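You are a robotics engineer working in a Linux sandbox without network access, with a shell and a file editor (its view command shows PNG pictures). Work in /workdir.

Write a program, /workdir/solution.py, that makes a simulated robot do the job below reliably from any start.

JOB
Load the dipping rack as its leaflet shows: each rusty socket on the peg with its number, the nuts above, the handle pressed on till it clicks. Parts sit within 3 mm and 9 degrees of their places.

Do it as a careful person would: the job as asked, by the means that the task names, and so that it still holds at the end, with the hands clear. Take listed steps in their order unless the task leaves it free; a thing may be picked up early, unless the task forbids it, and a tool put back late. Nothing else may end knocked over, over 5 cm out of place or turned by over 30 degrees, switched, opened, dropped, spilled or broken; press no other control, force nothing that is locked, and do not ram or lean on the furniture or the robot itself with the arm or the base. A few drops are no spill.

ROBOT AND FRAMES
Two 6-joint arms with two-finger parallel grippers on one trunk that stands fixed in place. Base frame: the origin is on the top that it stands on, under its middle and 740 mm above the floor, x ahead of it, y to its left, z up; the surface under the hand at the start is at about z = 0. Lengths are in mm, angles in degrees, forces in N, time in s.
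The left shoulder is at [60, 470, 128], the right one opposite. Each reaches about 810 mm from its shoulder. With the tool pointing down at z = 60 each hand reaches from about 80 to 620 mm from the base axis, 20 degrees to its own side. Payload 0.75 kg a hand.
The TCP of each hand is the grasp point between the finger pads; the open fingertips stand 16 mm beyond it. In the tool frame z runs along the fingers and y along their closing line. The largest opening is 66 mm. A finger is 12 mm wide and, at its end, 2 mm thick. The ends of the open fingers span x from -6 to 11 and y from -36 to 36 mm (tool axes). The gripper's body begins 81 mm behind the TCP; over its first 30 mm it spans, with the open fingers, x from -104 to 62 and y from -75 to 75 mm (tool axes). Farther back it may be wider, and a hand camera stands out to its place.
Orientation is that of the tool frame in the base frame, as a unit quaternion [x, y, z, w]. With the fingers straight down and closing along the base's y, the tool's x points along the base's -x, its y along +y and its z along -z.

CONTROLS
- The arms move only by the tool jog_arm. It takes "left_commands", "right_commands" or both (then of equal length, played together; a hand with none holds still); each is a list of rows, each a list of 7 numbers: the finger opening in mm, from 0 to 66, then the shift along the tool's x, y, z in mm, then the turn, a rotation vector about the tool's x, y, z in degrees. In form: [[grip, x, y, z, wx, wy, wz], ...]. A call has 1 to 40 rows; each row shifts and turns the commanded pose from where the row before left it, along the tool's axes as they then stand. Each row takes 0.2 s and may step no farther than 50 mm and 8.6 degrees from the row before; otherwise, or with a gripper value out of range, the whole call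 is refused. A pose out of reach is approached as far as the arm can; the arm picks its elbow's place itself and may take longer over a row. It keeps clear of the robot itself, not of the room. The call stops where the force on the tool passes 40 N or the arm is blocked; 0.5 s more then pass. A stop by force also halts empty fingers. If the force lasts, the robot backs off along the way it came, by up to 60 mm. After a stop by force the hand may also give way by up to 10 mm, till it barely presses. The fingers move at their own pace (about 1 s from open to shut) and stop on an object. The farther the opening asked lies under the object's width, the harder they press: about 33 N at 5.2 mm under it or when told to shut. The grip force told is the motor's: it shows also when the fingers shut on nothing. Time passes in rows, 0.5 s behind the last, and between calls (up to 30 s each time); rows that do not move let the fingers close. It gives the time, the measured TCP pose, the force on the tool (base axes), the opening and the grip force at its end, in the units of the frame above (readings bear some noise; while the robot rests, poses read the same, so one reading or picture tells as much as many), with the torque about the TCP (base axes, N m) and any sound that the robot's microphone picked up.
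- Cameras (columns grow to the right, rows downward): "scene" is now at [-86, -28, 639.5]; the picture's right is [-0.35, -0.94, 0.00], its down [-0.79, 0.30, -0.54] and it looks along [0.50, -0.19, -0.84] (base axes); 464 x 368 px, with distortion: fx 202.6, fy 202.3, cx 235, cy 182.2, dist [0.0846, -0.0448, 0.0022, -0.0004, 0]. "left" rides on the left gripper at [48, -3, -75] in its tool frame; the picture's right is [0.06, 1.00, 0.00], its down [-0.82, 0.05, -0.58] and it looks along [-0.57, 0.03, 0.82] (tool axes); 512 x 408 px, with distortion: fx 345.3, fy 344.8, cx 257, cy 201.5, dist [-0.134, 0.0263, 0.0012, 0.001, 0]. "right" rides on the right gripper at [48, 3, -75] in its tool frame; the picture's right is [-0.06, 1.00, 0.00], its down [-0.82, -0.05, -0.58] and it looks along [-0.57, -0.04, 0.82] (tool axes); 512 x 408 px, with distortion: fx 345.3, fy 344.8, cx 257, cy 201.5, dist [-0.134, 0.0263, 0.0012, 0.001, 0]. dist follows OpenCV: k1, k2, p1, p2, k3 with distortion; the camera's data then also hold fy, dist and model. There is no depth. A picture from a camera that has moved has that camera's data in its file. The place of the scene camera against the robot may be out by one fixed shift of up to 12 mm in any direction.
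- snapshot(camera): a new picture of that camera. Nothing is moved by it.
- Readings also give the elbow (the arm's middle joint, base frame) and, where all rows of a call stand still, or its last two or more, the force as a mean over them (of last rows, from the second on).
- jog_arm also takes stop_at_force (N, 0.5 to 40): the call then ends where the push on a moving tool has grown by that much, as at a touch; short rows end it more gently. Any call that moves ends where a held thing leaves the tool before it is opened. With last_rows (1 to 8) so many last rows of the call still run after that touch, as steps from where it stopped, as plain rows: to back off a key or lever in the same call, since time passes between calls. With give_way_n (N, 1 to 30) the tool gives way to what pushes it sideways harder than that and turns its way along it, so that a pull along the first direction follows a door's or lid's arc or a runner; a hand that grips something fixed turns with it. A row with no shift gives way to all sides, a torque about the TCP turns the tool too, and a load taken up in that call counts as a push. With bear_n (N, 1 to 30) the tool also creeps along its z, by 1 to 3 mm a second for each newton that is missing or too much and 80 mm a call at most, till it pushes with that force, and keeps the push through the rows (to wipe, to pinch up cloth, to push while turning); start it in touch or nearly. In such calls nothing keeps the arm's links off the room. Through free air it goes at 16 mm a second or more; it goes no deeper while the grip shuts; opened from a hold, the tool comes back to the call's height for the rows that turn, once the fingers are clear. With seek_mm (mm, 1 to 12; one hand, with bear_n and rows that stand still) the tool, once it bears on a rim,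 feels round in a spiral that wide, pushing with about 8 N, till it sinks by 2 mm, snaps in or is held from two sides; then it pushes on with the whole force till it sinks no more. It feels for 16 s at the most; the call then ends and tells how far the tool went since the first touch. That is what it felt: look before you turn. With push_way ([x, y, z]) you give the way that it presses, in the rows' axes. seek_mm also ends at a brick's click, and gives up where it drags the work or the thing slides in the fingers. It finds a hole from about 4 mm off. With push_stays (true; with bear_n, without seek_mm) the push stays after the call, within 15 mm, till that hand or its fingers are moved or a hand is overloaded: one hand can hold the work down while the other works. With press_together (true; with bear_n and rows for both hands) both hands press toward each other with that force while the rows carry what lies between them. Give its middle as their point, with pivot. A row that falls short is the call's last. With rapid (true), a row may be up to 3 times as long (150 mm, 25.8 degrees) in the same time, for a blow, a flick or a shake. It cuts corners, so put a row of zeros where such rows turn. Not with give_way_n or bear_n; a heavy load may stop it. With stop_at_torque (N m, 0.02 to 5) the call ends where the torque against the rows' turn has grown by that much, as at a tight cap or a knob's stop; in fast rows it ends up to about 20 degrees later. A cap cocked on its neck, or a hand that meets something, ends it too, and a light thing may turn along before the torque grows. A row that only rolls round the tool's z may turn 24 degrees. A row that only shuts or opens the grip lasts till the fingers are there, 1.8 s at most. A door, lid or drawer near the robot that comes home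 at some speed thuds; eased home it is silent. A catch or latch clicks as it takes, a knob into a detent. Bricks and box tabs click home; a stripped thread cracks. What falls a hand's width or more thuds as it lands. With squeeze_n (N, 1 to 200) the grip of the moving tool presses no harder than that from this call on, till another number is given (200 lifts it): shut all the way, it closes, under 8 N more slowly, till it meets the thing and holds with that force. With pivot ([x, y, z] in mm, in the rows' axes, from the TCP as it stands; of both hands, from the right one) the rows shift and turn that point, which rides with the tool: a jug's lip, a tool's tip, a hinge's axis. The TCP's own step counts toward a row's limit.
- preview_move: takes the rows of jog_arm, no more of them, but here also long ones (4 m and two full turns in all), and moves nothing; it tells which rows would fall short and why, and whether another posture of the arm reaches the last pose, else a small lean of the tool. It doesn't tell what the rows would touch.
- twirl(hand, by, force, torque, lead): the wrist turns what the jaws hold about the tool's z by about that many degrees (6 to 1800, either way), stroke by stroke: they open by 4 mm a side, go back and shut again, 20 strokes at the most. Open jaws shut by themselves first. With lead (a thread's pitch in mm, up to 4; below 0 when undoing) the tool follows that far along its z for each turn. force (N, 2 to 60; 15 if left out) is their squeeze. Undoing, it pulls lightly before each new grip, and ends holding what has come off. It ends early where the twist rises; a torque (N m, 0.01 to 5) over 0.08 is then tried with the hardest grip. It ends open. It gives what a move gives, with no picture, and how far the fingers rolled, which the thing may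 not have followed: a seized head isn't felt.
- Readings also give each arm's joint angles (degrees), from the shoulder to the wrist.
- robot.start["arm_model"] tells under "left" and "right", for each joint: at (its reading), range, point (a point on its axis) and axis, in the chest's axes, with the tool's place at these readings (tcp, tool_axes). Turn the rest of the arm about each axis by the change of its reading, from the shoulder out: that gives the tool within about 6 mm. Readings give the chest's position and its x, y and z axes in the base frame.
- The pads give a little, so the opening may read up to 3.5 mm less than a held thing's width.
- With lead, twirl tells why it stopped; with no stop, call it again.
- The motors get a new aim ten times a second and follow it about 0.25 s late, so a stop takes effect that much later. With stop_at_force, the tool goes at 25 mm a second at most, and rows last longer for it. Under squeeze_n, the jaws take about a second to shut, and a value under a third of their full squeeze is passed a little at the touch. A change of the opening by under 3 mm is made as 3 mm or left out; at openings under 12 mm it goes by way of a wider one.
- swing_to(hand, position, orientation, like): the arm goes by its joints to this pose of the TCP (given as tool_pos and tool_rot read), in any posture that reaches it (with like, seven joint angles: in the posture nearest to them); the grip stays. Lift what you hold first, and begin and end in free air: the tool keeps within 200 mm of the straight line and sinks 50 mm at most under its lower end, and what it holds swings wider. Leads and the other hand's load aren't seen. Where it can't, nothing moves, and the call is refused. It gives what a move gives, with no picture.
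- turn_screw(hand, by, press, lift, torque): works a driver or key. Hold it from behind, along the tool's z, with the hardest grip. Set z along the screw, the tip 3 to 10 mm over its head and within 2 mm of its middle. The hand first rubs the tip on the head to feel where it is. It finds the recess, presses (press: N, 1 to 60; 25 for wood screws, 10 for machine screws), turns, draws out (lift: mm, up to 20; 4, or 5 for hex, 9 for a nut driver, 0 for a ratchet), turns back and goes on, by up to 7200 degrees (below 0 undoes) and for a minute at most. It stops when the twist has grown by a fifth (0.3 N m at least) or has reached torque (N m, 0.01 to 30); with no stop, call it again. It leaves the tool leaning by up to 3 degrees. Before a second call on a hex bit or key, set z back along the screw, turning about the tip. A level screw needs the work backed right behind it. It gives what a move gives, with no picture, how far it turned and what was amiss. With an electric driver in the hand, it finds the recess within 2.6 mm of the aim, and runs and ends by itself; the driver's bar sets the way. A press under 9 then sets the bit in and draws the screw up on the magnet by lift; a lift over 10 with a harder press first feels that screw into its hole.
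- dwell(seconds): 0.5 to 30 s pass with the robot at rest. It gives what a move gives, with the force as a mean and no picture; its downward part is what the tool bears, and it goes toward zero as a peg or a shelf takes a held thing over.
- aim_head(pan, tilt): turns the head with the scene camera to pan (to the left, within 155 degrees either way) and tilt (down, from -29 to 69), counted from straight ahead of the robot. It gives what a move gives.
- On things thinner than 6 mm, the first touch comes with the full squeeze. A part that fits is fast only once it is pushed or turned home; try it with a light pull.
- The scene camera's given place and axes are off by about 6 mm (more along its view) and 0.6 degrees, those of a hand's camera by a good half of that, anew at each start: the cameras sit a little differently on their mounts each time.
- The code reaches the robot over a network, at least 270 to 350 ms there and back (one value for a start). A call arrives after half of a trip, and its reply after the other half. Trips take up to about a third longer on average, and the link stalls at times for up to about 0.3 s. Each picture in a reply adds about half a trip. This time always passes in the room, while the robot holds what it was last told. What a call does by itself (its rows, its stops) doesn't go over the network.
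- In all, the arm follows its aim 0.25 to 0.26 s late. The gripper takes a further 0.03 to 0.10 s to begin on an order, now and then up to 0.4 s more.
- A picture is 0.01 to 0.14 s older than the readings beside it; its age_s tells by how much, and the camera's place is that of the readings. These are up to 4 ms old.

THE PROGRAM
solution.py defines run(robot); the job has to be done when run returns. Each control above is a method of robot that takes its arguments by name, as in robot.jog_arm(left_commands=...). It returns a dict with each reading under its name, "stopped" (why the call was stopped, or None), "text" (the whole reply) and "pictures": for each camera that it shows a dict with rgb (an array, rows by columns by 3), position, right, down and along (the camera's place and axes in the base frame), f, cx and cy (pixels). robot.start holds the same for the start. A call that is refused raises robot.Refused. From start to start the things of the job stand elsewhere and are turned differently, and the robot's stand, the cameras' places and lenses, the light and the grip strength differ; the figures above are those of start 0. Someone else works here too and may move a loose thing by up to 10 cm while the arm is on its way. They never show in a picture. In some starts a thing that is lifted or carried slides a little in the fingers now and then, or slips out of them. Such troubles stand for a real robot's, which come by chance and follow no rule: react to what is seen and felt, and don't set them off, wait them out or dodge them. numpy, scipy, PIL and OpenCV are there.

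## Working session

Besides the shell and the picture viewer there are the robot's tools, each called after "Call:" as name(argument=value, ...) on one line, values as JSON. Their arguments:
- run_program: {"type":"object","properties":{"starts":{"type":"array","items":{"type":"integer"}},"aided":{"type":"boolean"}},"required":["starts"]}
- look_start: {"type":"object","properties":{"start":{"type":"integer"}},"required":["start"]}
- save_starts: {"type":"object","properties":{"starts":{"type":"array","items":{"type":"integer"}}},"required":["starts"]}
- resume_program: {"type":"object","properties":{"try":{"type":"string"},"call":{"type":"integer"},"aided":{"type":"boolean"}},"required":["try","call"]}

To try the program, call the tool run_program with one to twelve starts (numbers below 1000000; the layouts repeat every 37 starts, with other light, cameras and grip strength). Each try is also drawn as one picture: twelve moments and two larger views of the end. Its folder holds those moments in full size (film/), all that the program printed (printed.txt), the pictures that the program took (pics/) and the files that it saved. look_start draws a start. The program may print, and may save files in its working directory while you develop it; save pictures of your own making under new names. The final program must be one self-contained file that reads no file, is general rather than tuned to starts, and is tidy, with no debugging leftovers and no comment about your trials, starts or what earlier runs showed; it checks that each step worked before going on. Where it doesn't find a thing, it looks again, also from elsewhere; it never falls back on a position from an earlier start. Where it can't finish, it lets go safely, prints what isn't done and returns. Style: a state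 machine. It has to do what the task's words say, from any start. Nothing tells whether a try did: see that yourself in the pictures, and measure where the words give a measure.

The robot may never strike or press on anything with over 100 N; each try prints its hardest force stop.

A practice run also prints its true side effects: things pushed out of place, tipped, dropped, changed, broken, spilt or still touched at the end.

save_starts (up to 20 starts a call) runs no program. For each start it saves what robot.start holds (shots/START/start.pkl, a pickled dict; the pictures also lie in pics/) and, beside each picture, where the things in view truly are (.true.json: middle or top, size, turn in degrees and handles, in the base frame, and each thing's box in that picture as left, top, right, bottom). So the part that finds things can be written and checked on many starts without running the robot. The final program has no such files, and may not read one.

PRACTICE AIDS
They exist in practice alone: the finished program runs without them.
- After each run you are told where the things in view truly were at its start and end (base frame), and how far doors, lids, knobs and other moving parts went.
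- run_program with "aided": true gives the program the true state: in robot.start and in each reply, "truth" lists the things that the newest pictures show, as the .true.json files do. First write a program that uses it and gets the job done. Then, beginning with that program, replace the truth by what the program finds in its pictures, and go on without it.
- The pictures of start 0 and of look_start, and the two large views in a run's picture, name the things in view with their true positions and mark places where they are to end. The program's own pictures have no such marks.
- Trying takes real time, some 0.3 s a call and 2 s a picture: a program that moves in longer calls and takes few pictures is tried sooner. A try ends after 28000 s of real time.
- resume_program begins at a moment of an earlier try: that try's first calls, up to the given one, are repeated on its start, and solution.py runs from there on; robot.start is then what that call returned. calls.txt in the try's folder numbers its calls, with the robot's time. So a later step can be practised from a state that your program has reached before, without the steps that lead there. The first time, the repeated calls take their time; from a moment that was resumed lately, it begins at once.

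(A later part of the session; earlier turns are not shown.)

```bash
cd /workdir; cat src/c_view.py src/d_plate.py src/e_parts.py
```

```text
# ---------------------------------------------------------------- pictures

FINGER_OUTLINE = np.array([[-1.3, 0.3, 17.3], [8.6, 0.3, 17.3], [-45, 11.5, -73], [11.3, 49, -43], [-25, 60, -60]])


def told_pose(picture):
    u, _, v = np.linalg.svd(np.array([picture["right"], picture["down"], picture["along"]], float).T)
    return np.array(picture["position"], float), u @ v


def sample(image, pixels):
    grid = pixels.reshape(-1, pixels.shape[-2], 2).astype(np.float32)
    values = cv2.remap(image, grid[..., 0], grid[..., 1], cv2.INTER_CUBIC, borderMode=cv2.BORDER_REPLICATE)
    return values.reshape(pixels.shape[:-1] + image.shape[2:])


class View:
    """A picture with its camera's pose and a mask of what cannot be used in it."""

    def __init__(self, picture, pose):
        self.rgb = picture["rgb"].astype(np.float32)
        self.pose = pose
        self.focal = np.array([picture["f"], picture.get("fy", picture["f"])])
        self.centre = np.array([picture["cx"], picture["cy"]])
        self.dist = np.array(picture.get("dist", np.zeros(5)), float)
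        self.q = self.tool = None
        self.uncover()

    def uncover(self):
        self.hidden = np.ones(self.rgb.shape[:2], np.uint8)
        self.hidden[3:-3, 3:-3] = 0

    def project(self, points):
        X = (points - self.pose[0]) @ self.pose[1]
        depth = np.maximum(X[..., 2], 1.0)
        x, y = X[..., 0] / depth, X[..., 1] / depth
        k1, k2, p1, p2, k3 = self.dist
        r2 = np.minimum(x * x + y * y, 2.0)
        gain = 1 + r2 * (k1 + r2 * (k2 + r2 * k3))
        return np.stack([x * gain + 2 * p1 * x * y + p2 * (r2 + 2 * x * x),
                         y * gain + 2 * p2 * x * y + p1 * (r2 + 2 * y * y)], -1) * self.focal + self.centre

    def on_plane(self, pixels, z):
        K = np.array([[self.focal[0], 0, self.centre[0]], [0, self.focal[1], self.centre[1]], [0, 0, 1]])
        flat = cv2.undistortPoints(np.asarray(pixels, float).reshape(-1, 1, 2), K, self.dist)[:, 0]
        rays = np.c_[flat, np.ones(len(flat))] @ self.pose[1].T
        return self.pose[0] + rays * ((z - self.pose[0][2]) / rays[:, 2:])

    def shows(self, pixels):
        height, width = self.hidden.shape
        u = np.clip(np.round(pixels[..., 0]), 0, width - 1).astype(int)
        v = np.clip(np.round(pixels[..., 1]), 0, height - 1).astype(int)
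        return self.hidden[v, u] == 0

    def cover(self, pixels, grow):
        hull = cv2.convexHull(np.clip(pixels, -3000, 3000).round().astype(np.int32))
        cv2.fillConvexPoly(self.hidden, hull, 1)
        cv2.polylines(self.hidden, [hull], True, 1, grow)

    def hide(self, pieces, grow=5):
        self.hidden = self.hidden.copy()
        for points in pieces:
            ahead = (points - self.pose[0]) @ self.pose[1][:, 2] > 10
            if ahead.any():
                self.cover(self.project(points[ahead]), grow)

    def hide_fingers(self, gap):
        for side in (1, -1):
            X = apply(invert(self.pose), apply(self.tool, (FINGER_OUTLINE + [0, gap / 2, 0]) * [1, side, 1]))
            self.cover(X[:, :2] / X[:, 2:] * self.focal * 0.98 + self.centre, 13)


@dataclass
class Edges:
    """Points on a thing's edges, in its own frame, with the way along and the way out at each.

    A sense of 1 is an edge that gets brighter outwards, -1 darker, 0 a thin dark line and 2 any change.
    """
    points: np.ndarray
    along: np.ndarray
    out: np.ndarray
    sense: np.ndarray

    @staticmethod
    def of(points, along, out, sense):
        return Edges(points, np.broadcast_to(along, points.shape), np.broadcast_to(out, points.shape),
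                     np.full(len(points), sense))

    @staticmethod
    def join(pieces):
        return Edges(*(np.concatenate(field) for field in zip(*(vars(e).values() for e in pieces))))

    def only(self, keep):
        return Edges(*(field[keep] for field in vars(self).values()))

    def moved(self, pose):
        return Edges(apply(pose, self.points), self.along @ pose[1].T, self.out @ pose[1].T, self.sense)

    def in_picture(self, view, pose):
        """Pixels of the points, and the unit normals there."""
        pixels = view.project(apply(pose, self.points))
        along = view.project(apply(pose, self.points + 0.1 * self.along)) - pixels
        out = view.project(apply(pose, self.points + 0.1 * self.out)) - pixels
        normals = along[:, ::-1] * [1, -1] / (norm(along)[:, None] + 1e-9)
        return pixels, normals * np.sign((normals * out).sum(1))[:, None]


def circle(centre, radius, sense, count=48):
    angles = np.arange(count) * 360 / count
    return Edges.of(centre + polar(radius, angles), polar(1, angles + 90), polar(1, angles), sense)


def edge_strength(view, shade, edges, pixels, normals, offsets):
    """How well each offset along each normal looks like the edge; the offsets are half a pixel apart."""
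    spread = np.arange(offsets[0] - 2, offsets[-1] + 2.1, 0.5)
    colours = sample(view.rgb, pixels[:, None] + spread[:, None] * normals[:, None])
    values = colours @ np.asarray(shade, np.float32)
    sense = edges.sense[:, None]
    line = (values[:, 8:] + values[:, :-8]) / 2 - values[:, 4:-4]
    change = norm(colours[:, 6:-2] - colours[:, 2:-6]) / 1.5
    return np.select([sense == 0, sense == 2], [line, change], sense * (values[:, 6:-2] - values[:, 2:-6]))


def find_edges(view, shade, edges, pose, reach):
    """The nearest strong edge to each point: its pixel, normal and strength, and whether it is in view."""
    pixels, normals = edges.in_picture(view, pose)
    offsets = np.arange(-reach, reach + 0.1, 0.5)
    strength = edge_strength(view, shade, edges, pixels, normals, offsets)
    a, b, c = strength[:, :-2], strength[:, 1:-1], strength[:, 2:]
    peaks = np.where((b >= a) & (b >= c), b, 0)
    best = (peaks * np.exp(-0.5 * (offsets[1:-1] / reach) ** 2)).argmax(1)
    a, b, c, peaks = (v[np.arange(len(best)), best] for v in (a, b, c, peaks))
    offset = offsets[best + 1] + 0.25 * np.clip((a - c) / np.minimum(a - 2 * b + c, -1e-6), -1, 1)
    found = pixels + offset[:, None] * normals
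    shown = view.shows(pixels)
    return found, normals, peaks * shown * view.shows(found), shown


@dataclass
class Fit:
    pose: tuple
    match: float
    seen: float


def fit_edges(views, shape, shade, pose, spread, reaches=(5, 3, 2, 2)):
    """Fits a pose to the edges in some views; spread is how far each of its six values may be off.

    shape gives the edges for an eye's position. The match is the share of the points in view that lie
    on an edge, and seen the share in view.
    """
    step = np.zeros(6)
    for reach in reaches:
        now = nudged(pose, step)
        shapes = [shape(apply(invert(now), view.pose[0])) for view in views]
        results = [find_edges(view, shade, edges, now, reach) for view, edges in zip(views, shapes)]
        found, normals, strength, shown = (np.concatenate(field) for field in zip(*results))

        def misses(x):
            moved = nudged(pose, x)
            pixels = np.concatenate([v.project(apply(moved, e.points)) for v, e in zip(views, shapes)])
            return ((pixels - found) * normals).sum(1)

        trust = np.clip((strength - 4) / 20, 0, 1)
        for _ in range(3):
            miss, J = jacobian(misses, step)
            weight = trust / (1 + (miss / (0.3 * reach)) ** 2)
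            prior = np.asarray(spread, float) ** -2
            step = step - np.linalg.solve(J.T @ (J * weight[:, None]) + np.diag(prior),
                                          J.T @ (weight * miss) + prior * step)
    hits = np.clip((strength - 4) / 6, 0, 1) * np.exp(-0.5 * (misses(step) / 0.9) ** 2)
    return Fit(nudged(pose, step), hits.sum() / max(shown.sum(), 1), shown.mean())


# ---------------------------------------------------------------- the rack's plates

BASE_RADIUS, BASE_TOP = 80.0, 11.0
PEG_CIRCLE, PEG_ANGLES = 48.0, 30.0 + 60 * np.arange(6)
RINGS = {24: 17.43, 22: 15.81, 19: 14.5, 17: 12.93, 14: 11.5, 12: 9.95}
HOLES = np.concatenate([polar(radius, 60.0 * np.arange(6)) for radius in (30, 46, 62)])
GREY = (1 / 3, 1 / 3, 1 / 3)


def base_edges(numbers=()):
    """Holes and rim of the base's top, and the rings round the pegs if their numbers are known."""
    return Edges.join([circle(hole, 3.05, 1, 12) for hole in HOLES]
                      + [circle(np.zeros(3), BASE_RADIUS, -1, 120)]
                      + [circle(polar(PEG_CIRCLE, a), RINGS[n], 0, 32) for a, n in zip(PEG_ANGLES, numbers)])


def match_holes(view, centre, span):
    """Pose of a plate's top from its pattern of holes, searched for around a centre."""
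    rim = 66
    axis = np.arange(-span - rim, span + rim + 1.0)
    pixels = view.project(centre + np.stack([*np.meshgrid(axis, axis, indexing="ij"), np.zeros((len(axis),) * 2)], -1))
    flat = cv2.GaussianBlur(sample(np.log(view.rgb.mean(2) + 15), pixels), (0, 0), 1.3)
    around = np.min([np.roll(flat, tuple(p[:2].round().astype(int)), (0, 1))
                     for p in polar(5.5, 30.0 * np.arange(12))], 0)
    depth = (around - flat) * view.shows(pixels)
    peaks = (depth == cv2.dilate(depth, np.ones((7, 7)))) & (depth > 0.15)
    if peaks.sum() < 6:
        return None
    near = np.exp(-0.5 * (cv2.distanceTransform((~peaks).astype(np.uint8), cv2.DIST_L2, 3) / 3) ** 2)
    yaws = np.arange(-30, 30, 3)
    votes = np.array([sum(near[u:u + 2 * span + 1, v:v + 2 * span + 1]
                          for u, v, _ in (HOLES @ rz(yaw).T).round().astype(int) + rim) for yaw in yaws])
    k, u, v = np.unravel_index(votes.argmax(), votes.shape)
    first = (centre + [u - span, v - span, 0], rz(yaws[k]))
    spots, step = pixels[peaks], np.zeros(6)
    scale = view.focal[0] / norm(centre - view.pose[0])
    for tolerance in (6, 5, 3, 2):
        distance = norm(spots[:, None] - view.project(apply(nudged(first, step), HOLES)))
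        close = distance.min(1) < tolerance * scale
        holes = HOLES[distance.argmin(1)[close]]
        step = minimise(lambda x: np.r_[(view.project(apply(nudged(first, x), holes)) - spots[close]).ravel(),
                                        x * [0.03, 0.03, 0.03, 0.3, 0.3, 0.3]], step, 2)
    return nudged(first, step) if close.sum() >= 7 else None


def ring_strengths(view, pose):
    """For each peg, how clearly the ring of each socket number shows round it."""
    table = np.zeros((6, 6))
    for i, angle in enumerate(PEG_ANGLES):
        for j, radius in enumerate(RINGS.values()):
            ring = circle(polar(PEG_CIRCLE, angle), radius, 0, 32)
            pixels, normals = ring.in_picture(view, pose)
            strength = edge_strength(view, GREY, ring, pixels, normals, [0.0])[:, 0]
            table[i, j] = (strength * view.shows(pixels)).mean()
    return table


# ---------------------------------------------------------------- the parts' shapes

def ring(across, z, sides=48):
    """Corners of a regular polygon with a flat towards x, or of a circle."""
    radius = across / 2 / (np.cos(np.pi / sides) if sides < 12 else 1)
    return polar(radius, (np.arange(sides) + 0.5) * 360 / sides, z)


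def prism(across, low, high, sides=48):
    return np.r_[ring(across, low, sides), ring(across, high, sides)]


def rounded_box(size, radius, z):
    ball = np.concatenate([polar(np.cos(a), np.arange(0, 360, 22.5), np.sin(a))
                           for a in np.radians(np.arange(-90, 91, 22.5))])
    corners = np.array([[i, j, k] for i in (-1, 1) for j in (-1, 1) for k in (-1, 1)]) * (np.divide(size, 2) - radius)
    return np.concatenate([c + radius * ball[(ball * c >= -1e-9).all(1)] for c in corners]) + z * UP


def trace(corners, inside, sense, spacing=1.2):
    """Edges along a closed line of corners, with a point that lies within it."""
    ways = np.roll(corners, -1, 0) - corners
    ends = np.cumsum(norm(ways))
    count = int(np.clip(ends[-1] / spacing, 12, 120))
    marks = (np.arange(count) + 0.5) * ends[-1] / count
    k = np.searchsorted(ends, marks)
    along = ways[k] / norm(ways[k])[:, None]
    points = corners[k] + ways[k] - along * (ends[k] - marks)[:, None]
    return Edges.of(points, along, (points - inside) / norm(points - inside)[:, None], sense)


@dataclass(eq=False)
class Kind:
    """A part's shape, standing on its origin: convex pieces, and the openings in its top and its foot."""
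    name: str
    colour: str
    width: float
    height: float
    pieces: list
    top: list
    foot: list
    period: float
    grip_height: float
    number: int = 0

    def __post_init__(self):
        self.points = np.concatenate(self.pieces)
        self.middle = UP * self.height / 2
        self.radius = norm(self.points[:, :2]).max()
        self.reversible = self.number == 0 and len(self.pieces) == 1

    def edges(self, eye):
        """The outline and the openings that show from an eye's position."""
        axes = np.linalg.svd((self.middle - eye)[None])[2]

        def flat(points):
            X = (points - eye) @ axes.T
            return (1000 * X[:, 1:] / X[:, :1]).astype(np.float32)

        hulls = [piece[cv2.convexHull(flat(piece), returnPoints=False)[:, 0]] for piece in self.pieces]
        found = []
        for hull in hulls:
            edges = trace(hull, hull.mean(0), 2)
            for other in (flat(h) for h in hulls if h is not hull):
                edges = edges.only(np.array([cv2.pointPolygonTest(other, p.tolist(), False) < 0
                                             for p in flat(edges.points)], bool))
            found.append(edges)
        slope = 0.25 * norm(eye[:2])
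        openings = self.top if eye[2] - self.height > slope else self.foot if -eye[2] > slope else []
        return Edges.join(found + [trace(corners, corners.mean(0), 2) for corners in openings])


def socket(number, width, height):
    return Kind(f"socket {number}", "rust", width, height, [prism(width, 0, height)],
                [ring(number + 0.3, height, 6)], [ring(9.7, 0, 4)], 60, 17, number)


def sleeve(name, colour, width, height, bore, sides=48):
    return Kind(name, colour, width, height, [prism(width, 0, height, sides)],
                [ring(bore, height)], [ring(bore, 0)], 60 if sides == 6 else 0, max(height / 2, 10))


DECK_RADIUS, DECK_TOP = 68.0, 5.0
HANDLE_LEAN = 103.0
SOCKETS = [socket(24, 32.9, 35.7), socket(22, 29.9, 32.6), socket(19, 26.3, 30.4),
           socket(17, 23.6, 28.4), socket(14, 20.4, 26.4), socket(12, 17.6, 24.5)]
TUBE = sleeve("tube", "grey", 22, 44, 14.6)
NUT = sleeve("nut", "rust", 23.9, 12.7, 13.9, 6)
COLLAR = sleeve("collar", "black", 24, 13, 14.6)
DECK = Kind("deck", "blue", 26, 25, [prism(2 * DECK_RADIUS, 0, DECK_TOP, 120), prism(26, DECK_TOP, 25)]
            + [prism(12, DECK_TOP, 20, 16) + polar(PEG_CIRCLE, angle) for angle in PEG_ANGLES],
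            [ring(12.6, 25, 6) @ rz(30)] + [ring(6.1, DECK_TOP, 24) + hole for hole in HOLES], [], 60, 14)
HANDLE = Kind("handle", "orange", 24, 34,
              [np.r_[prism(24.2, 0, 16), ring(17.2, 23.2)], rounded_box((56.3, 15.7, 14.9), 4.6, 26.8)],
              [], [ring(8.4, 0)], 180, 8)
HANDLE_BAR = (56.0, 27.0)
KINDS = [TUBE, *SOCKETS, DECK, NUT, COLLAR, HANDLE]


@dataclass(eq=False)
class Part:
    kind: Kind
    pose: tuple
    distance: float = np.inf

    def middle(self):
        return apply(self.pose, self.kind.middle)

    def pieces(self):
        return [apply(self.pose, piece) for piece in self.kind.pieces]
```

```bash
cd /workdir; cat src/f_spot.py src/g_rack.py
```

```text
# ---------------------------------------------------------------- finding parts in a picture

TONES = {"table": (0, 0, 0), "shade": (0.02, -0.02, -0.6), "white": (-0.13, 0.22, 0.15),
         "rust": (0.26, -0.01, -1.1), "grey": (-0.15, 0.26, -0.6), "black": (-0.09, 0.18, -1.35),
         "orange": (0.52, -0.55, -0.4), "blue": (-0.59, 0.75, -0.6)}
BLOBS = {"rust": ("rust",), "grey": ("grey", "black"), "black": ("grey", "black"),
         "orange": ("orange",), "blue": ("blue",)}
ON_TABLE = (8, 8, 1, 0.2, 0.2, 15)
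SIGHT = 420.0
RESTING_MATCH, HELD_MATCH, STRAY_MATCH = 0.68, 0.62, 0.5
VOXEL = 2.5
PAD = np.array([3.0, 0.0, 11.0])


def tones(view):
    """Redness, blueness and brightness of each pixel, as logarithms."""
    return np.log(cv2.GaussianBlur(view.rgb, (0, 0), 1) + 8) @ np.float32([[1, 0, 0], [-1, -1, 1], [0, 1, 0]])


def colour_names(view, tint):
    """The name of each pixel's colour, judged against the table's tint."""
    values = tones(view)
    table = (norm(values[..., :2] - tint) < 0.08) & (view.hidden == 0)
    values -= np.float32([*tint, np.median(values[table, 2]) if table.sum() > 500 else np.log(150)])
    distances = [norm((values - np.float32(tone)) * np.float32([1, 1, 0.3])) for tone in TONES.values()]
    return np.where(view.hidden == 0, np.array(list(TONES))[np.argmin(distances, 0)], "hidden")


def blobs(names, colour):
    """The outlines of the patches of a colour."""
    mask = cv2.morphologyEx(np.isin(names, BLOBS[colour]).astype(np.uint8), cv2.MORPH_OPEN, np.ones((3, 3)))
    mask = cv2.morphologyEx(mask, cv2.MORPH_CLOSE, np.ones((5, 5)))
    hulls = [hull_of(outline[:, 0]) for outline in cv2.findContours(mask, cv2.RETR_EXTERNAL, cv2.CHAIN_APPROX_SIMPLE)[0]]
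    return [hull for hull in hulls if cv2.contourArea(hull) > 120]


def resting_turns(kind):
    """The ways in which a part can rest on the table, as far as their outlines differ."""
    upright = [rz(yaw) for yaw in np.arange(0, kind.period or 1, 10)]
    if kind is DECK:
        return upright
    lying = rx(HANDLE_LEAN) if kind is HANDLE else rx(90) @ rz(30)
    return upright + [rz(yaw) @ lying for yaw in range(0, 360 if kind is HANDLE else 180, 10)]


def rested(kind, R, middle):
    """Pose of a part that rests on the table, turned by R, under its middle."""
    return np.r_[(middle - R @ kind.middle)[:2], -(kind.points @ R[2]).min()], R


def hull_of(pixels):
    return cv2.convexHull(pixels.astype(np.float32))


def hull_centre(hull):
    moments = cv2.moments(hull)
    return np.array([moments["m10"], moments["m01"]]) / max(moments["m00"], 1e-6)


def overlap(view, kind, R, blob):
    """How well the part, turned by R and put where the blob is, covers it; and that pose."""
    height = kind.middle @ R[2] - (kind.points @ R[2]).min()
    middle = target = view.on_plane(hull_centre(blob), height)[0]
    for _ in range(2):
        pose = rested(kind, R, middle)
        hull = hull_of(view.project(apply(pose, kind.points)))
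        middle = middle + target - view.on_plane(hull_centre(hull), height)[0]
    shared = cv2.intersectConvexConvex(hull, blob)[0]
    return shared / (cv2.contourArea(hull) + cv2.contourArea(blob) - shared), pose


def fit_part(views, kind, pose, frame, spread, reaches):
    """Fits a part to the edges round a first guess, by shifting and turning a frame that it rides in."""
    within = compose(invert(frame), pose)
    fit = fit_edges(views, lambda eye: kind.edges(apply(invert(within), eye)).moved(within),
                    GREY, frame, spread, reaches)
    return Fit(compose(fit.pose, within), fit.match, fit.seen)


def fit_resting(view, kind, pose, reaches=(4, 3, 2, 2)):
    """Fits a part that keeps its height and its lean."""
    return fit_part([view], kind, pose, (pose[0] * [1, 1, 0], np.eye(3)), ON_TABLE, reaches)


def best_of(fits):
    return max(fits, key=lambda fit: fit.match)


def spot_deck(view, blob):
    top = match_holes(view, view.on_plane(hull_centre(blob), DECK_TOP)[0], 40)
    if top is None:
        return []
    return [(DECK, fit_resting(view, DECK, (top[0] * [1, 1, 0], rz(heading(top[1]))), (6, 4, 3, 2, 2)))]


def spot_small(view, colour, blob):
    guesses = []
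    for kind in (k for k in KINDS if k.colour == colour):
        turns = resting_turns(kind)
        if overlap(view, kind, turns[0], blob)[0] < 0.25:
            continue
        covers = [overlap(view, kind, R, blob) for R in turns]
        for upright in (True, False):
            cover, pose = max((c for c in covers if (lean(c[1][1]) < 45) == upright), key=lambda c: c[0])
            guesses.append((cover, kind, pose))
    best = max([cover for cover, _, _ in guesses], default=0)
    fits = []
    for cover, kind, pose in guesses:
        if cover > max(0.62, best - 0.14):
            for flip, twist in product((0, 180), (0, 15, 30, 45)) if kind.number else [(0, 0)]:
                turned = rested(kind, pose[1] @ rx(flip) @ rz(twist), apply(pose, kind.middle))
                fits.append((kind, fit_resting(view, kind, turned)))
    return fits


def stands_free(names, blob):
    """Whether a blob is wholly in view and has table round much of it."""
    inside = cv2.fillConvexPoly(np.zeros(names.shape, np.uint8), blob.astype(np.int32), 1)
    border = cv2.dilate(inside, np.ones((5, 5))) > 0
    around = names[(cv2.dilate(inside, np.ones((15, 15))) > 0) & ~border]
    return "hidden" not in names[border] and np.isin(around, ("table", "shade")).mean() > 0.3


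def spot(view, names):
    """The parts that a picture shows resting on the table, as pairs of kind and fit."""
    found = []
    for colour in BLOBS:
        for blob in blobs(names, colour):
            if colour != "blue" and not stands_free(names, blob):
                continue
            place = view.on_plane(hull_centre(blob), 10)[0]
            distance = (place - view.pose[0]) @ view.pose[1][:, 2]
            if not 30 < distance < SIGHT:
                continue
            fits = spot_deck(view, blob) if colour == "blue" else spot_small(view, colour, blob)
            found += [(kind, fit) for kind, fit in fits if fit.seen > (0.45 if kind is DECK else 0.8)]
    found.sort(key=lambda item: -item[1].match)
    kept = []
    for kind, fit in found:
        middle = apply(fit.pose, kind.middle)
        if fit.match > RESTING_MATCH and all(norm((middle - apply(f.pose, k.middle))[:2]) > 17 for k, f in kept):
            kept.append((kind, fit))
    return kept


def turned_like(kind, pose, former):
    """Of the poses that look alike, the one that is turned most nearly like the former."""
    twist = heading(pose[1].T @ former[1])
    return pose[0], pose[1] @ rz(twist - (wrap(twist, kind.period) if kind.period else 0))


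def table_tint(view, centre):
    """Redness and blueness of the table round the base."""
    pixels = view.project(centre * [1, 1, 0] + polar(BASE_RADIUS + 25, np.arange(0, 360, 3.0)))
    return np.median(sample(tones(view), pixels)[view.shows(pixels), :2], 0)


def by_label(view, kind, pose):
    """A socket's pose turned to its square drive, which has a flat under each of its two labels."""
    if not kind.number:
        return pose
    facing = bearing(apply(invert(pose), view.pose[0]))
    angles = facing + np.arange(-66, 67, 2.0)
    wall = np.stack([polar(kind.width / 2, angles, z) for z in np.linspace(0.25, 0.75, 14) * kind.height])
    blue = sample(view.rgb, view.project(apply(pose, wall)))[..., 2]
    white = (blue > 1.7 * np.median(blue) + 30).mean(0)
    corners = np.array([30.0, 90.0, 150.0])
    marks = [white[abs(wrap(angles - corner, 180)) < 24].sum() for corner in corners]
    label = corners[np.argmax(marks if max(marks) > 0.7 else abs(wrap(corners - facing, 180)))]
    return pose[0], pose[1] @ rz(label - 90)


def fit_held(view, kind, hold):
    """Fits a part between the fingers; hold is its last known pose in the tool's frame."""
    def fit_from(guess, spread, reaches):
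        fit = fit_part([view], kind, compose(view.tool, guess), compose(view.tool, pads), spread, reaches)
        return Fit(compose(invert(view.tool), fit.pose), fit.match, fit.seen)

    pads = (PAD, np.eye(3))
    if kind is not DECK:
        view.uncover()
    best = fit_from(hold, (2, 2, 1.5, 1, 2, 4), (8, 5, 3, 2, 2))
    if best.match < HELD_MATCH + 0.1:
        guesses = [compose((PAD + [across, 0, along], ry(pivot)), compose(invert(pads), hold))
                   for pivot in range(-48, 49, 12) for along in (-5, 0, 5, 10) for across in (-4, 0, 4)]
        rough = sorted((fit_from(g, (3, 2, 3, 1, 8, 6), (10, 5)) for g in guesses), key=lambda f: -f.match)
        other = best_of(fit_from(f.pose, (3, 2, 3, 1, 8, 6), (8, 5, 3, 2, 2)) for f in rough[:6])
        best = other if other.match > best.match + 0.05 else best
    return best


def filled_poses(views, tint, kind, place, pillars):
    """Poses round a place in which a part best fills the space that has its colour in all the views."""
    half = round((45 + kind.radius) / VOXEL)
    grid = place * [1, 1, 0] + VOXEL * np.moveaxis(np.mgrid[-half:half + 1, -half:half + 1, -2:58], 0, -1)
    votes = 0
    for view in views:
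        marks = np.full(view.hidden.shape, -1, np.float32)
        for blob in blobs(colour_names(view, tint), kind.colour):
            cv2.fillConvexPoly(marks, blob.astype(np.int32), 1)
        votes = votes + sample(marks * (view.hidden == 0), view.project(grid))
    for x, y, radius, top in [*pillars, (0, 0, np.inf, 0)]:
        votes[(norm(grid[..., :2] - (x, y)) < radius - 3) & (grid[..., 2] < top - 1)] = -len(views)
    dense = uniform_filter(votes, round(0.7 * kind.width / VOXEL), mode="constant")
    centres = np.unravel_index(dense.argmax(), dense.shape) + np.mgrid[-3:4, -3:4, -3:4].reshape(3, -1).T
    cloud = (kind.points - kind.middle)[::len(kind.points) // 48]
    cloud = np.r_[0.9 * cloud, 0.5 * cloud] / VOXEL
    found = []
    for R in Rotation.random(500, random_state=0).as_matrix():
        R = R @ rx(180) if kind.reversible and R[2, 2] < 0 else R
        cells = centres[:, None] + np.round(cloud @ R.T).astype(int)
        scores = votes.take(np.ravel_multi_index(cells.T, votes.shape, mode="clip")).mean(0)
        middle = grid[0, 0, 0] + VOXEL * centres[scores.argmax()]
        found.append((scores.max(), (middle - R @ kind.middle, R)))
    return [pose for score, pose in sorted(found, key=lambda item: -item[0])[:16] if score > 0.4]


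def fit_stray(views, tint, kind, place, pillars):
    """Fits a part that may lie in any way, on or against other things, to several views of a place."""
    if kind is DECK:
        tops = [match_holes(view, place * [1, 1, 0] + UP * z, 50) for view in views for z in (10, 55, 100)]
        guesses = [compose(top, (-DECK_TOP * UP, np.eye(3))) for top in tops if top]
    else:
        guesses = filled_poses(views, tint, kind, place, pillars)
    fits = [fit_part(views, kind, pose, (apply(pose, kind.middle), pose[1]), (4, 4, 4, 12, 12, 20), (8, 6, 4, 3, 2, 2))
            for pose in guesses]
    return best_of([Fit(None, 0, 0), *(fit for fit in fits if fit.seen > 0.3)])


# ---------------------------------------------------------------- the rack

POST_HEX, POST_TOP = 82.0, 95.0
BASE = prism(2 * BASE_RADIUS, -BASE_TOP, 0)
POST = [prism(14, 0, POST_HEX, 12), prism(8, POST_HEX, POST_TOP, 12)]
PEGS = [prism(9, 0, 10, 4) @ rz(-angle) + polar(PEG_CIRCLE, angle) for angle in PEG_ANGLES]
CALIBRATION_SPREAD = np.array([3, 3, 3, 0.3, 0.3, 0.3, 1, 0.5, 0.7, 3, 3, 3])


def find_base(picture):
    """The place of the brightest disc of the base's size that a scene picture shows in the work area."""
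    view = View(picture, told_pose(picture))
    grid = np.stack(np.meshgrid(np.arange(0, 580, 3.0), np.arange(-480, 250, 3.0), BASE_TOP), -1)[:, :, 0]
    radius = 3 * norm(np.mgrid[-35:36, -35:36].T)
    disc, around = radius < BASE_RADIUS - 2, (radius > BASE_RADIUS) & (radius < BASE_RADIUS + 25)
    contrast = cv2.filter2D(sample(view.rgb, view.project(grid))[..., 2], -1, disc / disc.sum() - around / around.sum())
    inner = np.s_[35:-35, 35:-35]
    return grid[inner].reshape(-1, 3)[contrast[inner].argmax()]


def cut_off(pieces, z):
    """What stands higher than z of some pieces."""
    return [np.c_[points[:, :2], np.maximum(points[:, 2], z)] for points in pieces if points[:, 2].max() > z + 1]


class Rack:
    """Where the rack stands and what is on it, and the calibration of both arms against its base.

    The rack's frame lies in the middle of the base's top. Once the deck is on, it turns with the deck.
    """

    def __init__(self, arms, centre):
        self.arms = arms
        self.pose = (centre, np.eye(3))
        self.sightings = []
        self.rings = np.zeros((6, 6))
        self.load = []
        self.twist = 0.0

    def numbers(self):
        """The socket number at each peg."""
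        return [list(RINGS)[j] for j in linear_sum_assignment(self.rings, maximize=True)[1]]

    def loaded_pieces(self):
        return [piece for part in self.load for piece in part.pieces()]

    def pieces(self):
        return [apply(self.pose, piece) for piece in [BASE, *POST, *PEGS, *self.loaded_pieces()]]

    def sight(self, arm, view):
        """Adds a picture of the empty base to the calibration; tells whether it showed the base."""
        pose = match_holes(view, self.pose[0], 45)
        if pose is None:
            return False
        pose = (pose[0], pose[1] @ rz(-60 * round((heading(pose[1]) - heading(self.pose[1])) / 60)))
        fit = fit_edges([view], lambda eye: base_edges(), GREY, pose, [30] * 3 + [10] * 3, (4, 3, 2))
        if fit.match < 0.5 or fit.seen < 0.45:
            return False
        self.rings += ring_strengths(view, fit.pose)
        edges = base_edges(self.numbers())
        fit = fit_edges([view], lambda eye: edges, GREY, fit.pose, [30] * 3 + [10] * 3, (2, 2))
        self.sightings.append((arm, view.q, compose(invert(view.pose), fit.pose)))
        self.calibrate()
        return True

    def calibrate(self):
        """Fits the base's pose and the arms' errors to all sightings; returns the share that disagree."""
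        def misses(x):
            values = dict(zip(self.arms, x[4:].reshape(2, 12)))
            poses = [compose(arm.camera(q, values[arm]), seen) for arm, q, seen in self.sightings]
            return np.array([np.r_[(p - x[:3]) / 0.3, np.degrees(cv2.Rodrigues(R @ rz(-x[3]))[0][:, 0]) / 0.1]
                             for p, R in poses])

        x = np.r_[self.pose[0], heading(self.pose[1]), np.ravel([arm.calibration for arm in self.arms])]
        weights = np.ones((len(self.sightings), 1))
        for _ in range(3):
            x = minimise(lambda v: np.r_[(misses(v) * weights).ravel(), (v[2] - BASE_TOP) / 0.2,
                                         (v[4:].reshape(2, 12) / CALIBRATION_SPREAD).ravel()], x, 1)
            weights = (1 + (misses(x) ** 2).sum(1, keepdims=True) / 20) ** -0.5
        self.pose = (x[:3], rz(x[3]))
        for arm, values in zip(self.arms, x[4:].reshape(2, 12)):
            arm.calibration = values
        return (weights < 0.4).mean()

    def plate(self):
        """The topmost plate: its height in the rack's frame, and its edges."""
        if all(part.kind is not DECK for part in self.load):
            return 0.0, base_edges(self.numbers())
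        z = TUBE.height + DECK_TOP
        return z, Edges.join([circle(hole + UP * z, 3.05, 2, 12) for hole in HOLES]
                             + [circle(UP * z, DECK_RADIUS, 2, 120)])

    def measure(self, view, guess, z, edges, spread=(6, 6, 1, 0.2, 0.2, 4)):
        """Fits the rack to the edges of its plate at height z, where nothing hides them."""
        level = (np.r_[guess[0][:2], BASE_TOP], rz(heading(guess[1])))
        view = copy(view)
        view.hide([apply(level, points) for points in cut_off(POST + self.loaded_pieces(), z)], 7)
        return fit_edges([view], lambda eye: edges, GREY, level, spread, (9, 6, 4, 2, 2))

    def follow(self, view):
        """Updates the rack's pose from a picture of its topmost plate; tells whether it was found."""
        z, edges = self.plate()
        fit = self.measure(view, self.pose, z, edges)
        top = None if fit.match > 0.6 and fit.seen > 0.12 else match_holes(view, self.pose[0] + UP * z, 110)
        if top:
            yaws = sorted(heading(top[1]) + 60 * np.arange(6), key=lambda yaw: abs(wrap(yaw - heading(self.pose[1]))))
            fit = best_of(self.measure(view, (top[0], rz(yaw)), z, edges) for yaw in yaws[:1 if z else 6])
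        if fit.match < 0.6 or fit.seen < 0.12:
            return False
        self.pose = fit.pose
        return True

    def gauge_twist(self, view):
        """Measures how far the deck is turned against the base, whose holes a slanting view shows."""
        holes = Edges.join([circle(hole, 3.05, 1, 12) for hole in HOLES])
        spread = (0.3, 0.3, 0.3, 0.1, 0.1, 4)
        fit = best_of(self.measure(view, (self.pose[0], self.pose[1] @ rz(yaw)), 0, holes, spread) for yaw in (-4, 0, 4))
        if fit.match < 0.55 or fit.seen < 0.08:
            return False
        self.twist = wrap(heading(self.pose[1]) - heading(fit.pose[1]))
        return True

    def shows_seated(self, view, part):
        """Whether a picture shows a part at its pose in the rack's frame."""
        pose = compose(self.pose, part.pose)
        above = cut_off(POST, part.pose[0][2] + part.kind.height)
        nearer = [p for q in self.load for p in q.pieces() if q.pose[0][2] >= part.pose[0][2]
                  and norm(apply(self.pose, q.middle()) - view.pose[0]) < norm(pose[0] - view.pose[0])
                  and norm(q.pose[0] - part.pose[0]) > 20]
        view = copy(view)
        view.hide([apply(self.pose, points) for points in above + nearer])
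        fit = fit_edges([view], part.kind.edges, GREY, pose, (1, 1, 2, 2, 2, 6), (5, 4, 3, 2, 2))
        shift, R = compose(invert(pose), fit.pose)
        return fit.match > 0.55 and abs(shift[2]) < 3.5 and lean(R) < 8
```

```bash
cd /workdir; cat src/h_bench.py src/i_plan.py
```

```text
# ---------------------------------------------------------------- what stands on the table

CELL = 10.0
CELLS = np.stack(np.meshgrid(np.arange(-100, 800, CELL), np.arange(-800, 700, CELL), 0.0, indexing="ij"), -1)[:, :, 0]
OWN_PILLARS = np.r_[np.c_[OWN_AXES, [30, 65, 65], [700, 300, 300]], np.c_[OWN_AXES, [55, 100, 100], [80, 25, 25]]]
HEAP_SLOPE = 1.7
WIDE = 60.0


def block(xs, ys, zs):
    axes = [np.linspace(low, high, int((high - low) / 25) + 2) for low, high in (xs, ys, zs)]
    return np.stack(np.meshgrid(*axes), -1).reshape(-1, 3)


HAND_BODY = np.concatenate([block((-30, 30), (-75, 75), (-111, -81)), block((30, 65), (-22, 22), (-110, -64)),
                            block((-104, -30), (-30, 30), (-135, -99)), block((-40, 40), (-40, 40), (-230, -111))])


@lru_cache(maxsize=None)
def hand_points(gap):
    """Points over the fingers at this opening, and over the gripper's body, in the tool's frame."""
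    fingers = [(2.5 + u * min(5 + 0.37 * s, 30), side * (gap / 2 + v * min(2 + 0.38 * s, 30)), FINGERTIP - s)
               for s in range(0, 97, 6) for u in np.linspace(-1, 1, 5) for v in (0, 1) for side in (1, -1)]
    return np.r_[fingers, HAND_BODY]


def pillar(points):
    """The upright cylinder round some points: x, y, radius and top. Wide plates count as lower than they are."""
    centre = (points.min(0) + points.max(0))[:2] / 2
    radius = norm(points[:, :2] - centre).max()
    return *centre, radius, points[:, 2].max() - (8 if radius > WIDE else 0)


class Bench:
    """The loose parts, the rack with what is on it, and a map of where the table is bare."""

    def __init__(self, rack):
        self.rack = rack
        self.parts = []
        self.bare = np.zeros(CELLS.shape[:2], bool)
        self.covered = np.zeros(CELLS.shape[:2], bool)
        self.heaps = np.zeros(CELLS.shape[:2])
        self.tried = []

    def note(self, view, tint):
        """Takes in a hand camera's picture; returns the loose parts that it shows."""
        view = copy(view)
        view.hide(self.rack.pieces(), 9)
        names = colour_names(view, tint)
        shown = [self.enter(view, kind, fit) for kind, fit in spot(view, names)]
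        pixels = view.project(CELLS)
        depth = (CELLS - view.pose[0]) @ view.pose[1][:, 2]
        seen = view.shows(pixels) & (depth > 30) & (depth < SIGHT)
        plain = np.isin(names, ("table", "shade")).astype(np.float32)
        self.parts = [part for part in self.parts if part in shown or not self.is_gone(part, view, plain)]
        table = sample(plain, pixels) > 0.5
        self.bare |= seen & table
        self.covered |= seen & ~table
        for x, y, radius, _ in self.pillars(self.parts):
            self.bare |= norm(CELLS[..., :2] - (x, y)) < radius + CELL
        inward = CELL * cv2.distanceTransform((~self.bare).astype(np.uint8), cv2.DIST_L2, 3)
        self.heaps = np.where(self.covered, HEAP_SLOPE * (inward - 2 * CELL), 0)
        return shown

    def masked(self, view, parts):
        """A copy of the view in which these parts and all that stands on the rack's plates are hidden."""
        pieces = [points for points in self.pieces(parts) if pillar(points)[2] < WIDE]
        z = self.rack.plate()[0]
        beside, over, plate = copy(view), copy(view), copy(view)
        beside.hide(pieces)
        over.hide(cut_off(pieces, BASE_TOP + z))
        plate.hide([apply(self.rack.pose, ring(2 * DECK_RADIUS, z))], 1)
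        beside.hidden = np.where(plate.hidden, over.hidden, beside.hidden)
        return beside

    def unexplained(self, view, tint, kind, parts):
        """Places where a picture has a patch of a part's colour and size that is none of these parts."""
        view = self.masked(view, parts)
        for blob in blobs(colour_names(view, tint), kind.colour):
            place = view.on_plane(hull_centre(blob), 20)[0]
            if norm((place - self.rack.pose[0])[:2]) < BASE_RADIUS:
                place = view.on_plane(hull_centre(blob), 20 + self.rack.plate()[0])[0]
            distance = norm(place - view.pose[0])
            radius = np.sqrt(cv2.contourArea(blob) / np.pi) * distance / view.focal[0]
            if distance < SIGHT and 0.4 < radius / kind.radius < 3:
                yield place

    def confirm(self, part, view):
        """Measures a part anew, as far as a picture shows it; tells whether it may still be there."""
        view = self.masked(view, self.others(part))
        fit = best_of(fit_resting(view, part.kind, (part.pose[0] + shift, part.pose[1]), (8, 5, 3, 2, 2))
                      for shift in polar(np.array([0, 3, 3, 3, 3]), 90.0 * np.arange(5)))
        if fit.seen > 0.4 and fit.match > STRAY_MATCH:
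            part.pose = fit.pose
        return fit.seen <= 0.4 or fit.match > STRAY_MATCH

    @staticmethod
    def is_gone(part, view, plain):
        """Whether a picture shows bare table where the part was."""
        points = apply(part.pose, 0.7 * part.kind.points + 0.3 * part.kind.middle)
        depth = (points - view.pose[0]) @ view.pose[1][:, 2]
        return 30 < depth.min() and depth.max() < SIGHT and sample(plain, view.project(points)).mean() > 0.8

    def enter(self, view, kind, fit):
        new = Part(kind, fit.pose)
        new.distance = norm(new.middle() - view.pose[0])
        for part in self.parts:
            if norm((part.middle() - new.middle())[:2]) < 17:
                if new.distance < max(part.distance, 230):
                    part.kind, part.pose, part.distance = kind, new.pose, new.distance
                return part
        self.parts.append(new)
        return new

    def pieces(self, parts):
        return self.rack.pieces() + [piece for part in parts for piece in part.pieces()]

    def others(self, part):
        return [other for other in self.parts if other is not part]

    def pillars(self, parts):
        return np.array([pillar(points) for points in self.pieces(parts)])

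    def obstacles(self, without=None):
        """A function that tells how far some points stay from each obstacle."""
        pillars, heaps = np.r_[self.pillars(self.others(without)), OWN_PILLARS], self.heaps

        def room(points):
            near = pillars[norm(pillars[:, :2] - points[:, :2].mean(0)) < pillars[:, 2] + 220]
            apart = np.maximum(norm(points[:, None, :2] - near[:, :2]) - near[:, 2], points[:, 2:] - near[:, 3])
            cell = np.clip(np.round((points - CELLS[0, 0])[:, :2] / CELL).astype(int), 0, np.subtract(heaps.shape, 1))
            under = heaps[cell[:, 0], cell[:, 1]]
            return np.r_[apart.min(0), np.where(under > 0, (points[:, 2] - under) / 2, np.inf).min()]

        return room

    def free_spots(self, radius, without=None):
        """Places on the table with nothing within the radius."""
        free = cv2.distanceTransform(self.bare.astype(np.uint8), cv2.DIST_L2, 3) * CELL > radius
        spots = CELLS[::2, ::2][free[::2, ::2]]
        pillars = self.pillars(self.others(without))
        return spots[(norm(spots[:, None, :2] - pillars[:, :2]) - pillars[:, 2]).min(1) > radius]


# ---------------------------------------------------------------- planning

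LIFT = 50.0
PLAY = 16.0
SEAT_PLAY = 6.0
SWEET_RADIUS = 420.0


@dataclass
class Slot:
    """A part's place on the rack, with the heights above it where it meets its close fit and where it is free."""
    kind: Kind
    pose: tuple
    rim: float
    free: float


def leaflet(numbers):
    """The places in the leaflet's order, in the rack's frame."""
    def on_peg(angle, z):
        return polar(PEG_CIRCLE, angle, z), rz(angle)

    def on_post(kind, z, yaw=0):
        return Slot(kind, (UP * z, rz(yaw)), (POST_TOP if kind is HANDLE else POST_HEX) - z, POST_TOP - z)

    peg_of = dict(zip(numbers, PEG_ANGLES))
    deck = TUBE.height
    return [on_post(TUBE, 0),
            *(Slot(kind, on_peg(peg_of[kind.number], 0), 10, 10) for kind in SOCKETS),
            on_post(DECK, deck),
            *(Slot(NUT, on_peg(angle, deck + DECK_TOP), 16, 16) for angle in PEG_ANGLES),
            on_post(COLLAR, deck + DECK.height),
            on_post(HANDLE, POST_HEX, peg_of[12])]


@dataclass
class Grasp:
    """An arm's grip: the part's pose in the tool's frame, its width there and the lean to put it down with."""
    arm: Arm
    hold: tuple
    width: float
    lean: float = 0.0

    def tool(self, pose):
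        return compose(pose, invert(self.hold))

    def gap(self, play):
        return round(min(self.width + play, OPEN))

    def holds(self):
        return self.arm.gap > self.width - 7.5

    def by_ends(self):
        return abs(self.hold[1][1, 2]) > 0.5


def facing(R):
    """The way the hand's camera faces."""
    return bearing(R[:, 1]) - 90


def tilt(R):
    return 180 - lean(R)


def backed_off(pose):
    """Where the hand waits, and looks, before it takes hold."""
    return pose[0] - 30 * pose[1][:, 2] + (LIFT - 30) * UP, pose[1]


class Planner:
    """Chooses grips and places for the table as it stands now."""

    def __init__(self, bench, part):
        self.bench, self.part, self.kind = bench, part, part.kind
        self.room = bench.obstacles(part)

    def cost(self, grasp, tool, above):
        """How awkward a tool pose is, with the poses above it that lead there; infinite where it can't be had."""
        margin = min(grasp.arm.margin(pose) for pose in (tool, *above))
        if margin < 0 or apply(tool, HAND_BODY)[:, 2].min() < 10:
            return np.inf
        room = self.room(apply(tool, hand_points(grasp.gap(SEAT_PLAY))))
        if room.min() < 1:
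            return np.inf
        return (np.maximum(16 - room, 0) ** 2).sum() / 20 + max(18 - margin, 0) ** 2 / 25

    def grips(self, pose):
        """Ways to close on the part: the point between the pads, the camera's yaw and the width."""
        kind, R = self.kind, pose[1]
        if kind is HANDLE and lean(R) > 45 and abs(R[2, 0]) < 0.4:
            width, height = HANDLE_BAR
            return [(apply(pose, UP * height), bearing(R[:, 0]) + yaw, width) for yaw in (90, 270)]
        point = apply(pose, UP * (kind.grip_height if lean(R) < 45 or kind is HANDLE else kind.height / 2))
        if abs(R[2, 2]) > 0.97:
            yaws = bearing(R[:, 0]) + np.array({NUT: range(30, 360, 60), HANDLE: (0, 180)}.get(kind, range(0, 360, 15)))
        else:
            yaws = bearing(R[:, 2]) + np.arange(0, 360, 90 if abs(R[2, 2]) < 0.35 and kind is not HANDLE else 180)
        if len(kind.pieces) > 1:
            return [(point, yaw, kind.width) for yaw in yaws]
        return [(point, yaw, np.ptp(kind.points @ R.T @ polar(1, yaw + 90))) for yaw in yaws]

    def grasps(self, arms, pose, pitches):
        """The grasps that the arms can make, as pairs of cost and grasp, the best first."""
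        found = []
        floor = apply(pose, self.kind.points)[:, 2].min()
        for arm, (point, yaw, width), pitch in product(arms, self.grips(pose), pitches):
            R = hand_turn(yaw, pitch)
            tool = (point - R @ PAD, R)
            tool = raised(tool, max(0, floor + 2 - apply(tool, hand_points(30))[:20, 2].min()))
            grasp = Grasp(arm, compose(invert(tool), pose), width)
            cost = self.cost(grasp, tool, (raised(tool, LIFT), backed_off(tool)))
            cost += abs(pitch) / 4 + (wrap(yaw - bearing(pose[0] - arm.shoulder)) / 60) ** 2
            cost += 10 * sum(norm(p - tool[0]) < 12 and norm(turn_vector(M.T @ R)) < 20 for p, M in self.bench.tried)
            found.append((cost, grasp, tool))
        for cost, grasp, tool in sorted((item for item in found if item[0] < np.inf), key=lambda item: item[0]):
            if (self.room(apply(backed_off(tool), hand_points(OPEN))).min() > 3
                    and grasp.arm.allows(tool, grasp.gap(PLAY)) and grasp.arm.allows(backed_off(tool), OPEN)):
                yield cost, grasp

    def seat(self, grasp, slot):
        """The best of the slot's equal poses for this grasp, in the rack's frame, after its cost."""
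        rack, options = self.bench.rack, []
        for twist in range(0, 360, 90 if self.kind.number else self.kind.period or 20):
            seat = (slot.pose[0], slot.pose[1] @ rz(twist - (rack.twist if self.kind is HANDLE else 0)))
            tool = grasp.tool(compose(rack.pose, seat))
            inward = rack.pose[0] - (tool[0] if norm(seat[0][:2]) > 1 else grasp.arm.shoulder)
            cost = self.cost(grasp, tool, [raised(tool, slot.free + 30)])
            options.append((cost + (wrap(facing(tool[1]) - bearing(inward)) / 35) ** 2, seat))
        return min(options, key=lambda option: option[0])

    def play(self, grasp, tool):
        """The widest opening beyond the part's width that leaves as much room outside the fingers as inside."""
        for play in range(round(PLAY), round(SEAT_PLAY), -2):
            fingers = apply(tool, hand_points(grasp.gap(play))[:-len(HAND_BODY)])
            if self.room(fingers[fingers[:, 2] > fingers[:, 2].min() + 3]).min() > play / 2:
                return play
        return SEAT_PLAY

    def direct(self, arm, pose, slot):
        """The best grasp with which the arm can take the part straight to its slot, if any."""
        best = (60, None)
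        for cost, grasp in self.grasps([arm], pose, (0, 12, -12)) if lean(pose[1]) < 45 else []:
            if cost >= best[0]:
                break
            best = min(best, (cost + self.seat(grasp, slot)[0], grasp), key=lambda item: item[0])
        return best[1]

    def rests(self, grasp, near, goal):
        """Poses in which the held part can be put down with the grasp's lean, handy for the goal arm first."""
        axis = grasp.hold[1][:, 2]
        inner = np.degrees(np.arctan2(axis[0], -axis[2]))
        pitch = 0 if grasp.by_ends() else min((wrap(side * grasp.lean - inner) for side in (1, -1)), key=abs)
        if grasp.lean == 0 and abs(pitch) > 45:
            pitch -= np.sign(pitch) * min(abs(pitch) - 45, 9)
        if abs(pitch) > 58:
            return
        spots = self.bench.free_spots(self.kind.radius + 28, self.part)
        reach = norm((spots - grasp.arm.shoulder)[:, :2])
        order = abs(norm((spots - goal.shoulder)[:, :2]) - SWEET_RADIUS) + norm((spots - near)[:, :2]) / 3
        order += 2 * np.maximum(reach - 540, 0)
        for place in spots[np.argsort(order)][:60]:
            options = []
            for yaw in range(0, 360, 15):
                pose = rested(self.kind, hand_turn(yaw, pitch) @ grasp.hold[1], place)
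                tool = grasp.tool(pose)
                cost = self.cost(grasp, tool, (raised(tool, LIFT), backed_off(tool)))
                options.append((cost + (wrap(yaw - bearing(place - grasp.arm.shoulder)) / 90) ** 2, pose))
            yield from (pose for cost, pose in sorted(options, key=lambda option: option[0]) if cost < 20)

    def righting(self, arm, pose, goal):
        """A grasp that turns a part a quarter of the way round towards standing, if any."""
        for cost, grasp in self.grasps([arm], pose, (-40, 42)):
            grasp.lean = 0 if lean(pose[1]) < 135 else 90
            if cost < 30 and not grasp.by_ends() and next(self.rests(grasp, pose[0], goal), None) is not None:
                return grasp
        return None

    def handy_rest(self, grasp, near, goal, slot):
        """A resting pose from which the goal arm can go on with the part, if any."""
        for pose in islice(self.rests(grasp, near, goal), 60):
            if self.direct(goal, pose, slot) if grasp.lean < 45 else self.righting(goal, pose, goal):
                return pose
        return None

    def relay(self, arms, pose, goal, slot):
        """A grasp that brings the part, standing or lying as it is, to where the goal arm can go on."""
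        for _, grasp in islice(self.grasps(arms, pose, (0, 12, -12, 24, -24, 36, -36)), 20):
            leans = (0, HANDLE_LEAN if self.kind is HANDLE else 90, 180)
            grasp.lean = min(leans, key=lambda angle: abs(angle - lean(pose[1])))
            if self.handy_rest(grasp, pose[0], goal, slot) is not None:
                return grasp
        return None


def route(arm, goal, body, room):
    """Joint vectors that take the hand and its load up, over to the goal and down, as low as is safe."""
    def lifted(pose, height, forward):
        up = max(0, height - apply(pose, body)[:, 2].min())
        position = pose[0] + [np.clip(260 - pose[0][0], 0, forward), 0, up]
        outward = polar(10, bearing(position - arm.shoulder))
        poses = ((position + n * outward, pose[1]) for n in sorted(range(-25, 15), key=abs))
        return next((arm.joints(pose) for pose in poses if arm.margin(pose) >= 0), None)

    def clearance(a, b):
        swept = (apply(arm.tool(q), body) for q in [a, *arm.between(a, b, 15)])
        return min(min(room(points).min(), points[:, 2].min()) for points in swept)

    start, best = arm.tool(), (-np.inf, None)
    for height, forward in product((55, 80, 110, 140, 180, 230), (0, 70, 160)):
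        corners = [arm.q, lifted(start, height, 0), lifted(start, height, forward),
                   lifted(goal, height, forward), lifted(goal, height, 0), arm.joints(goal)]
        if any(q is None for q in corners):
            continue
        legs = [clearance(a, b) for a, b in zip(corners, corners[1:])]
        clear = min(legs.pop(2), 4 * min(legs) + 12)
        best = max(best, (clear, corners), key=lambda item: item[0])
        if clear > 22:
            break
    if best[0] < 3:
        raise Trouble(f"the {arm.side} arm has no clear way")
    corners = best[1]
    return [q for a, b in zip(corners, corners[1:]) if abs(b - a).max() > 0.01 for q in (b, b)][:-1]
```

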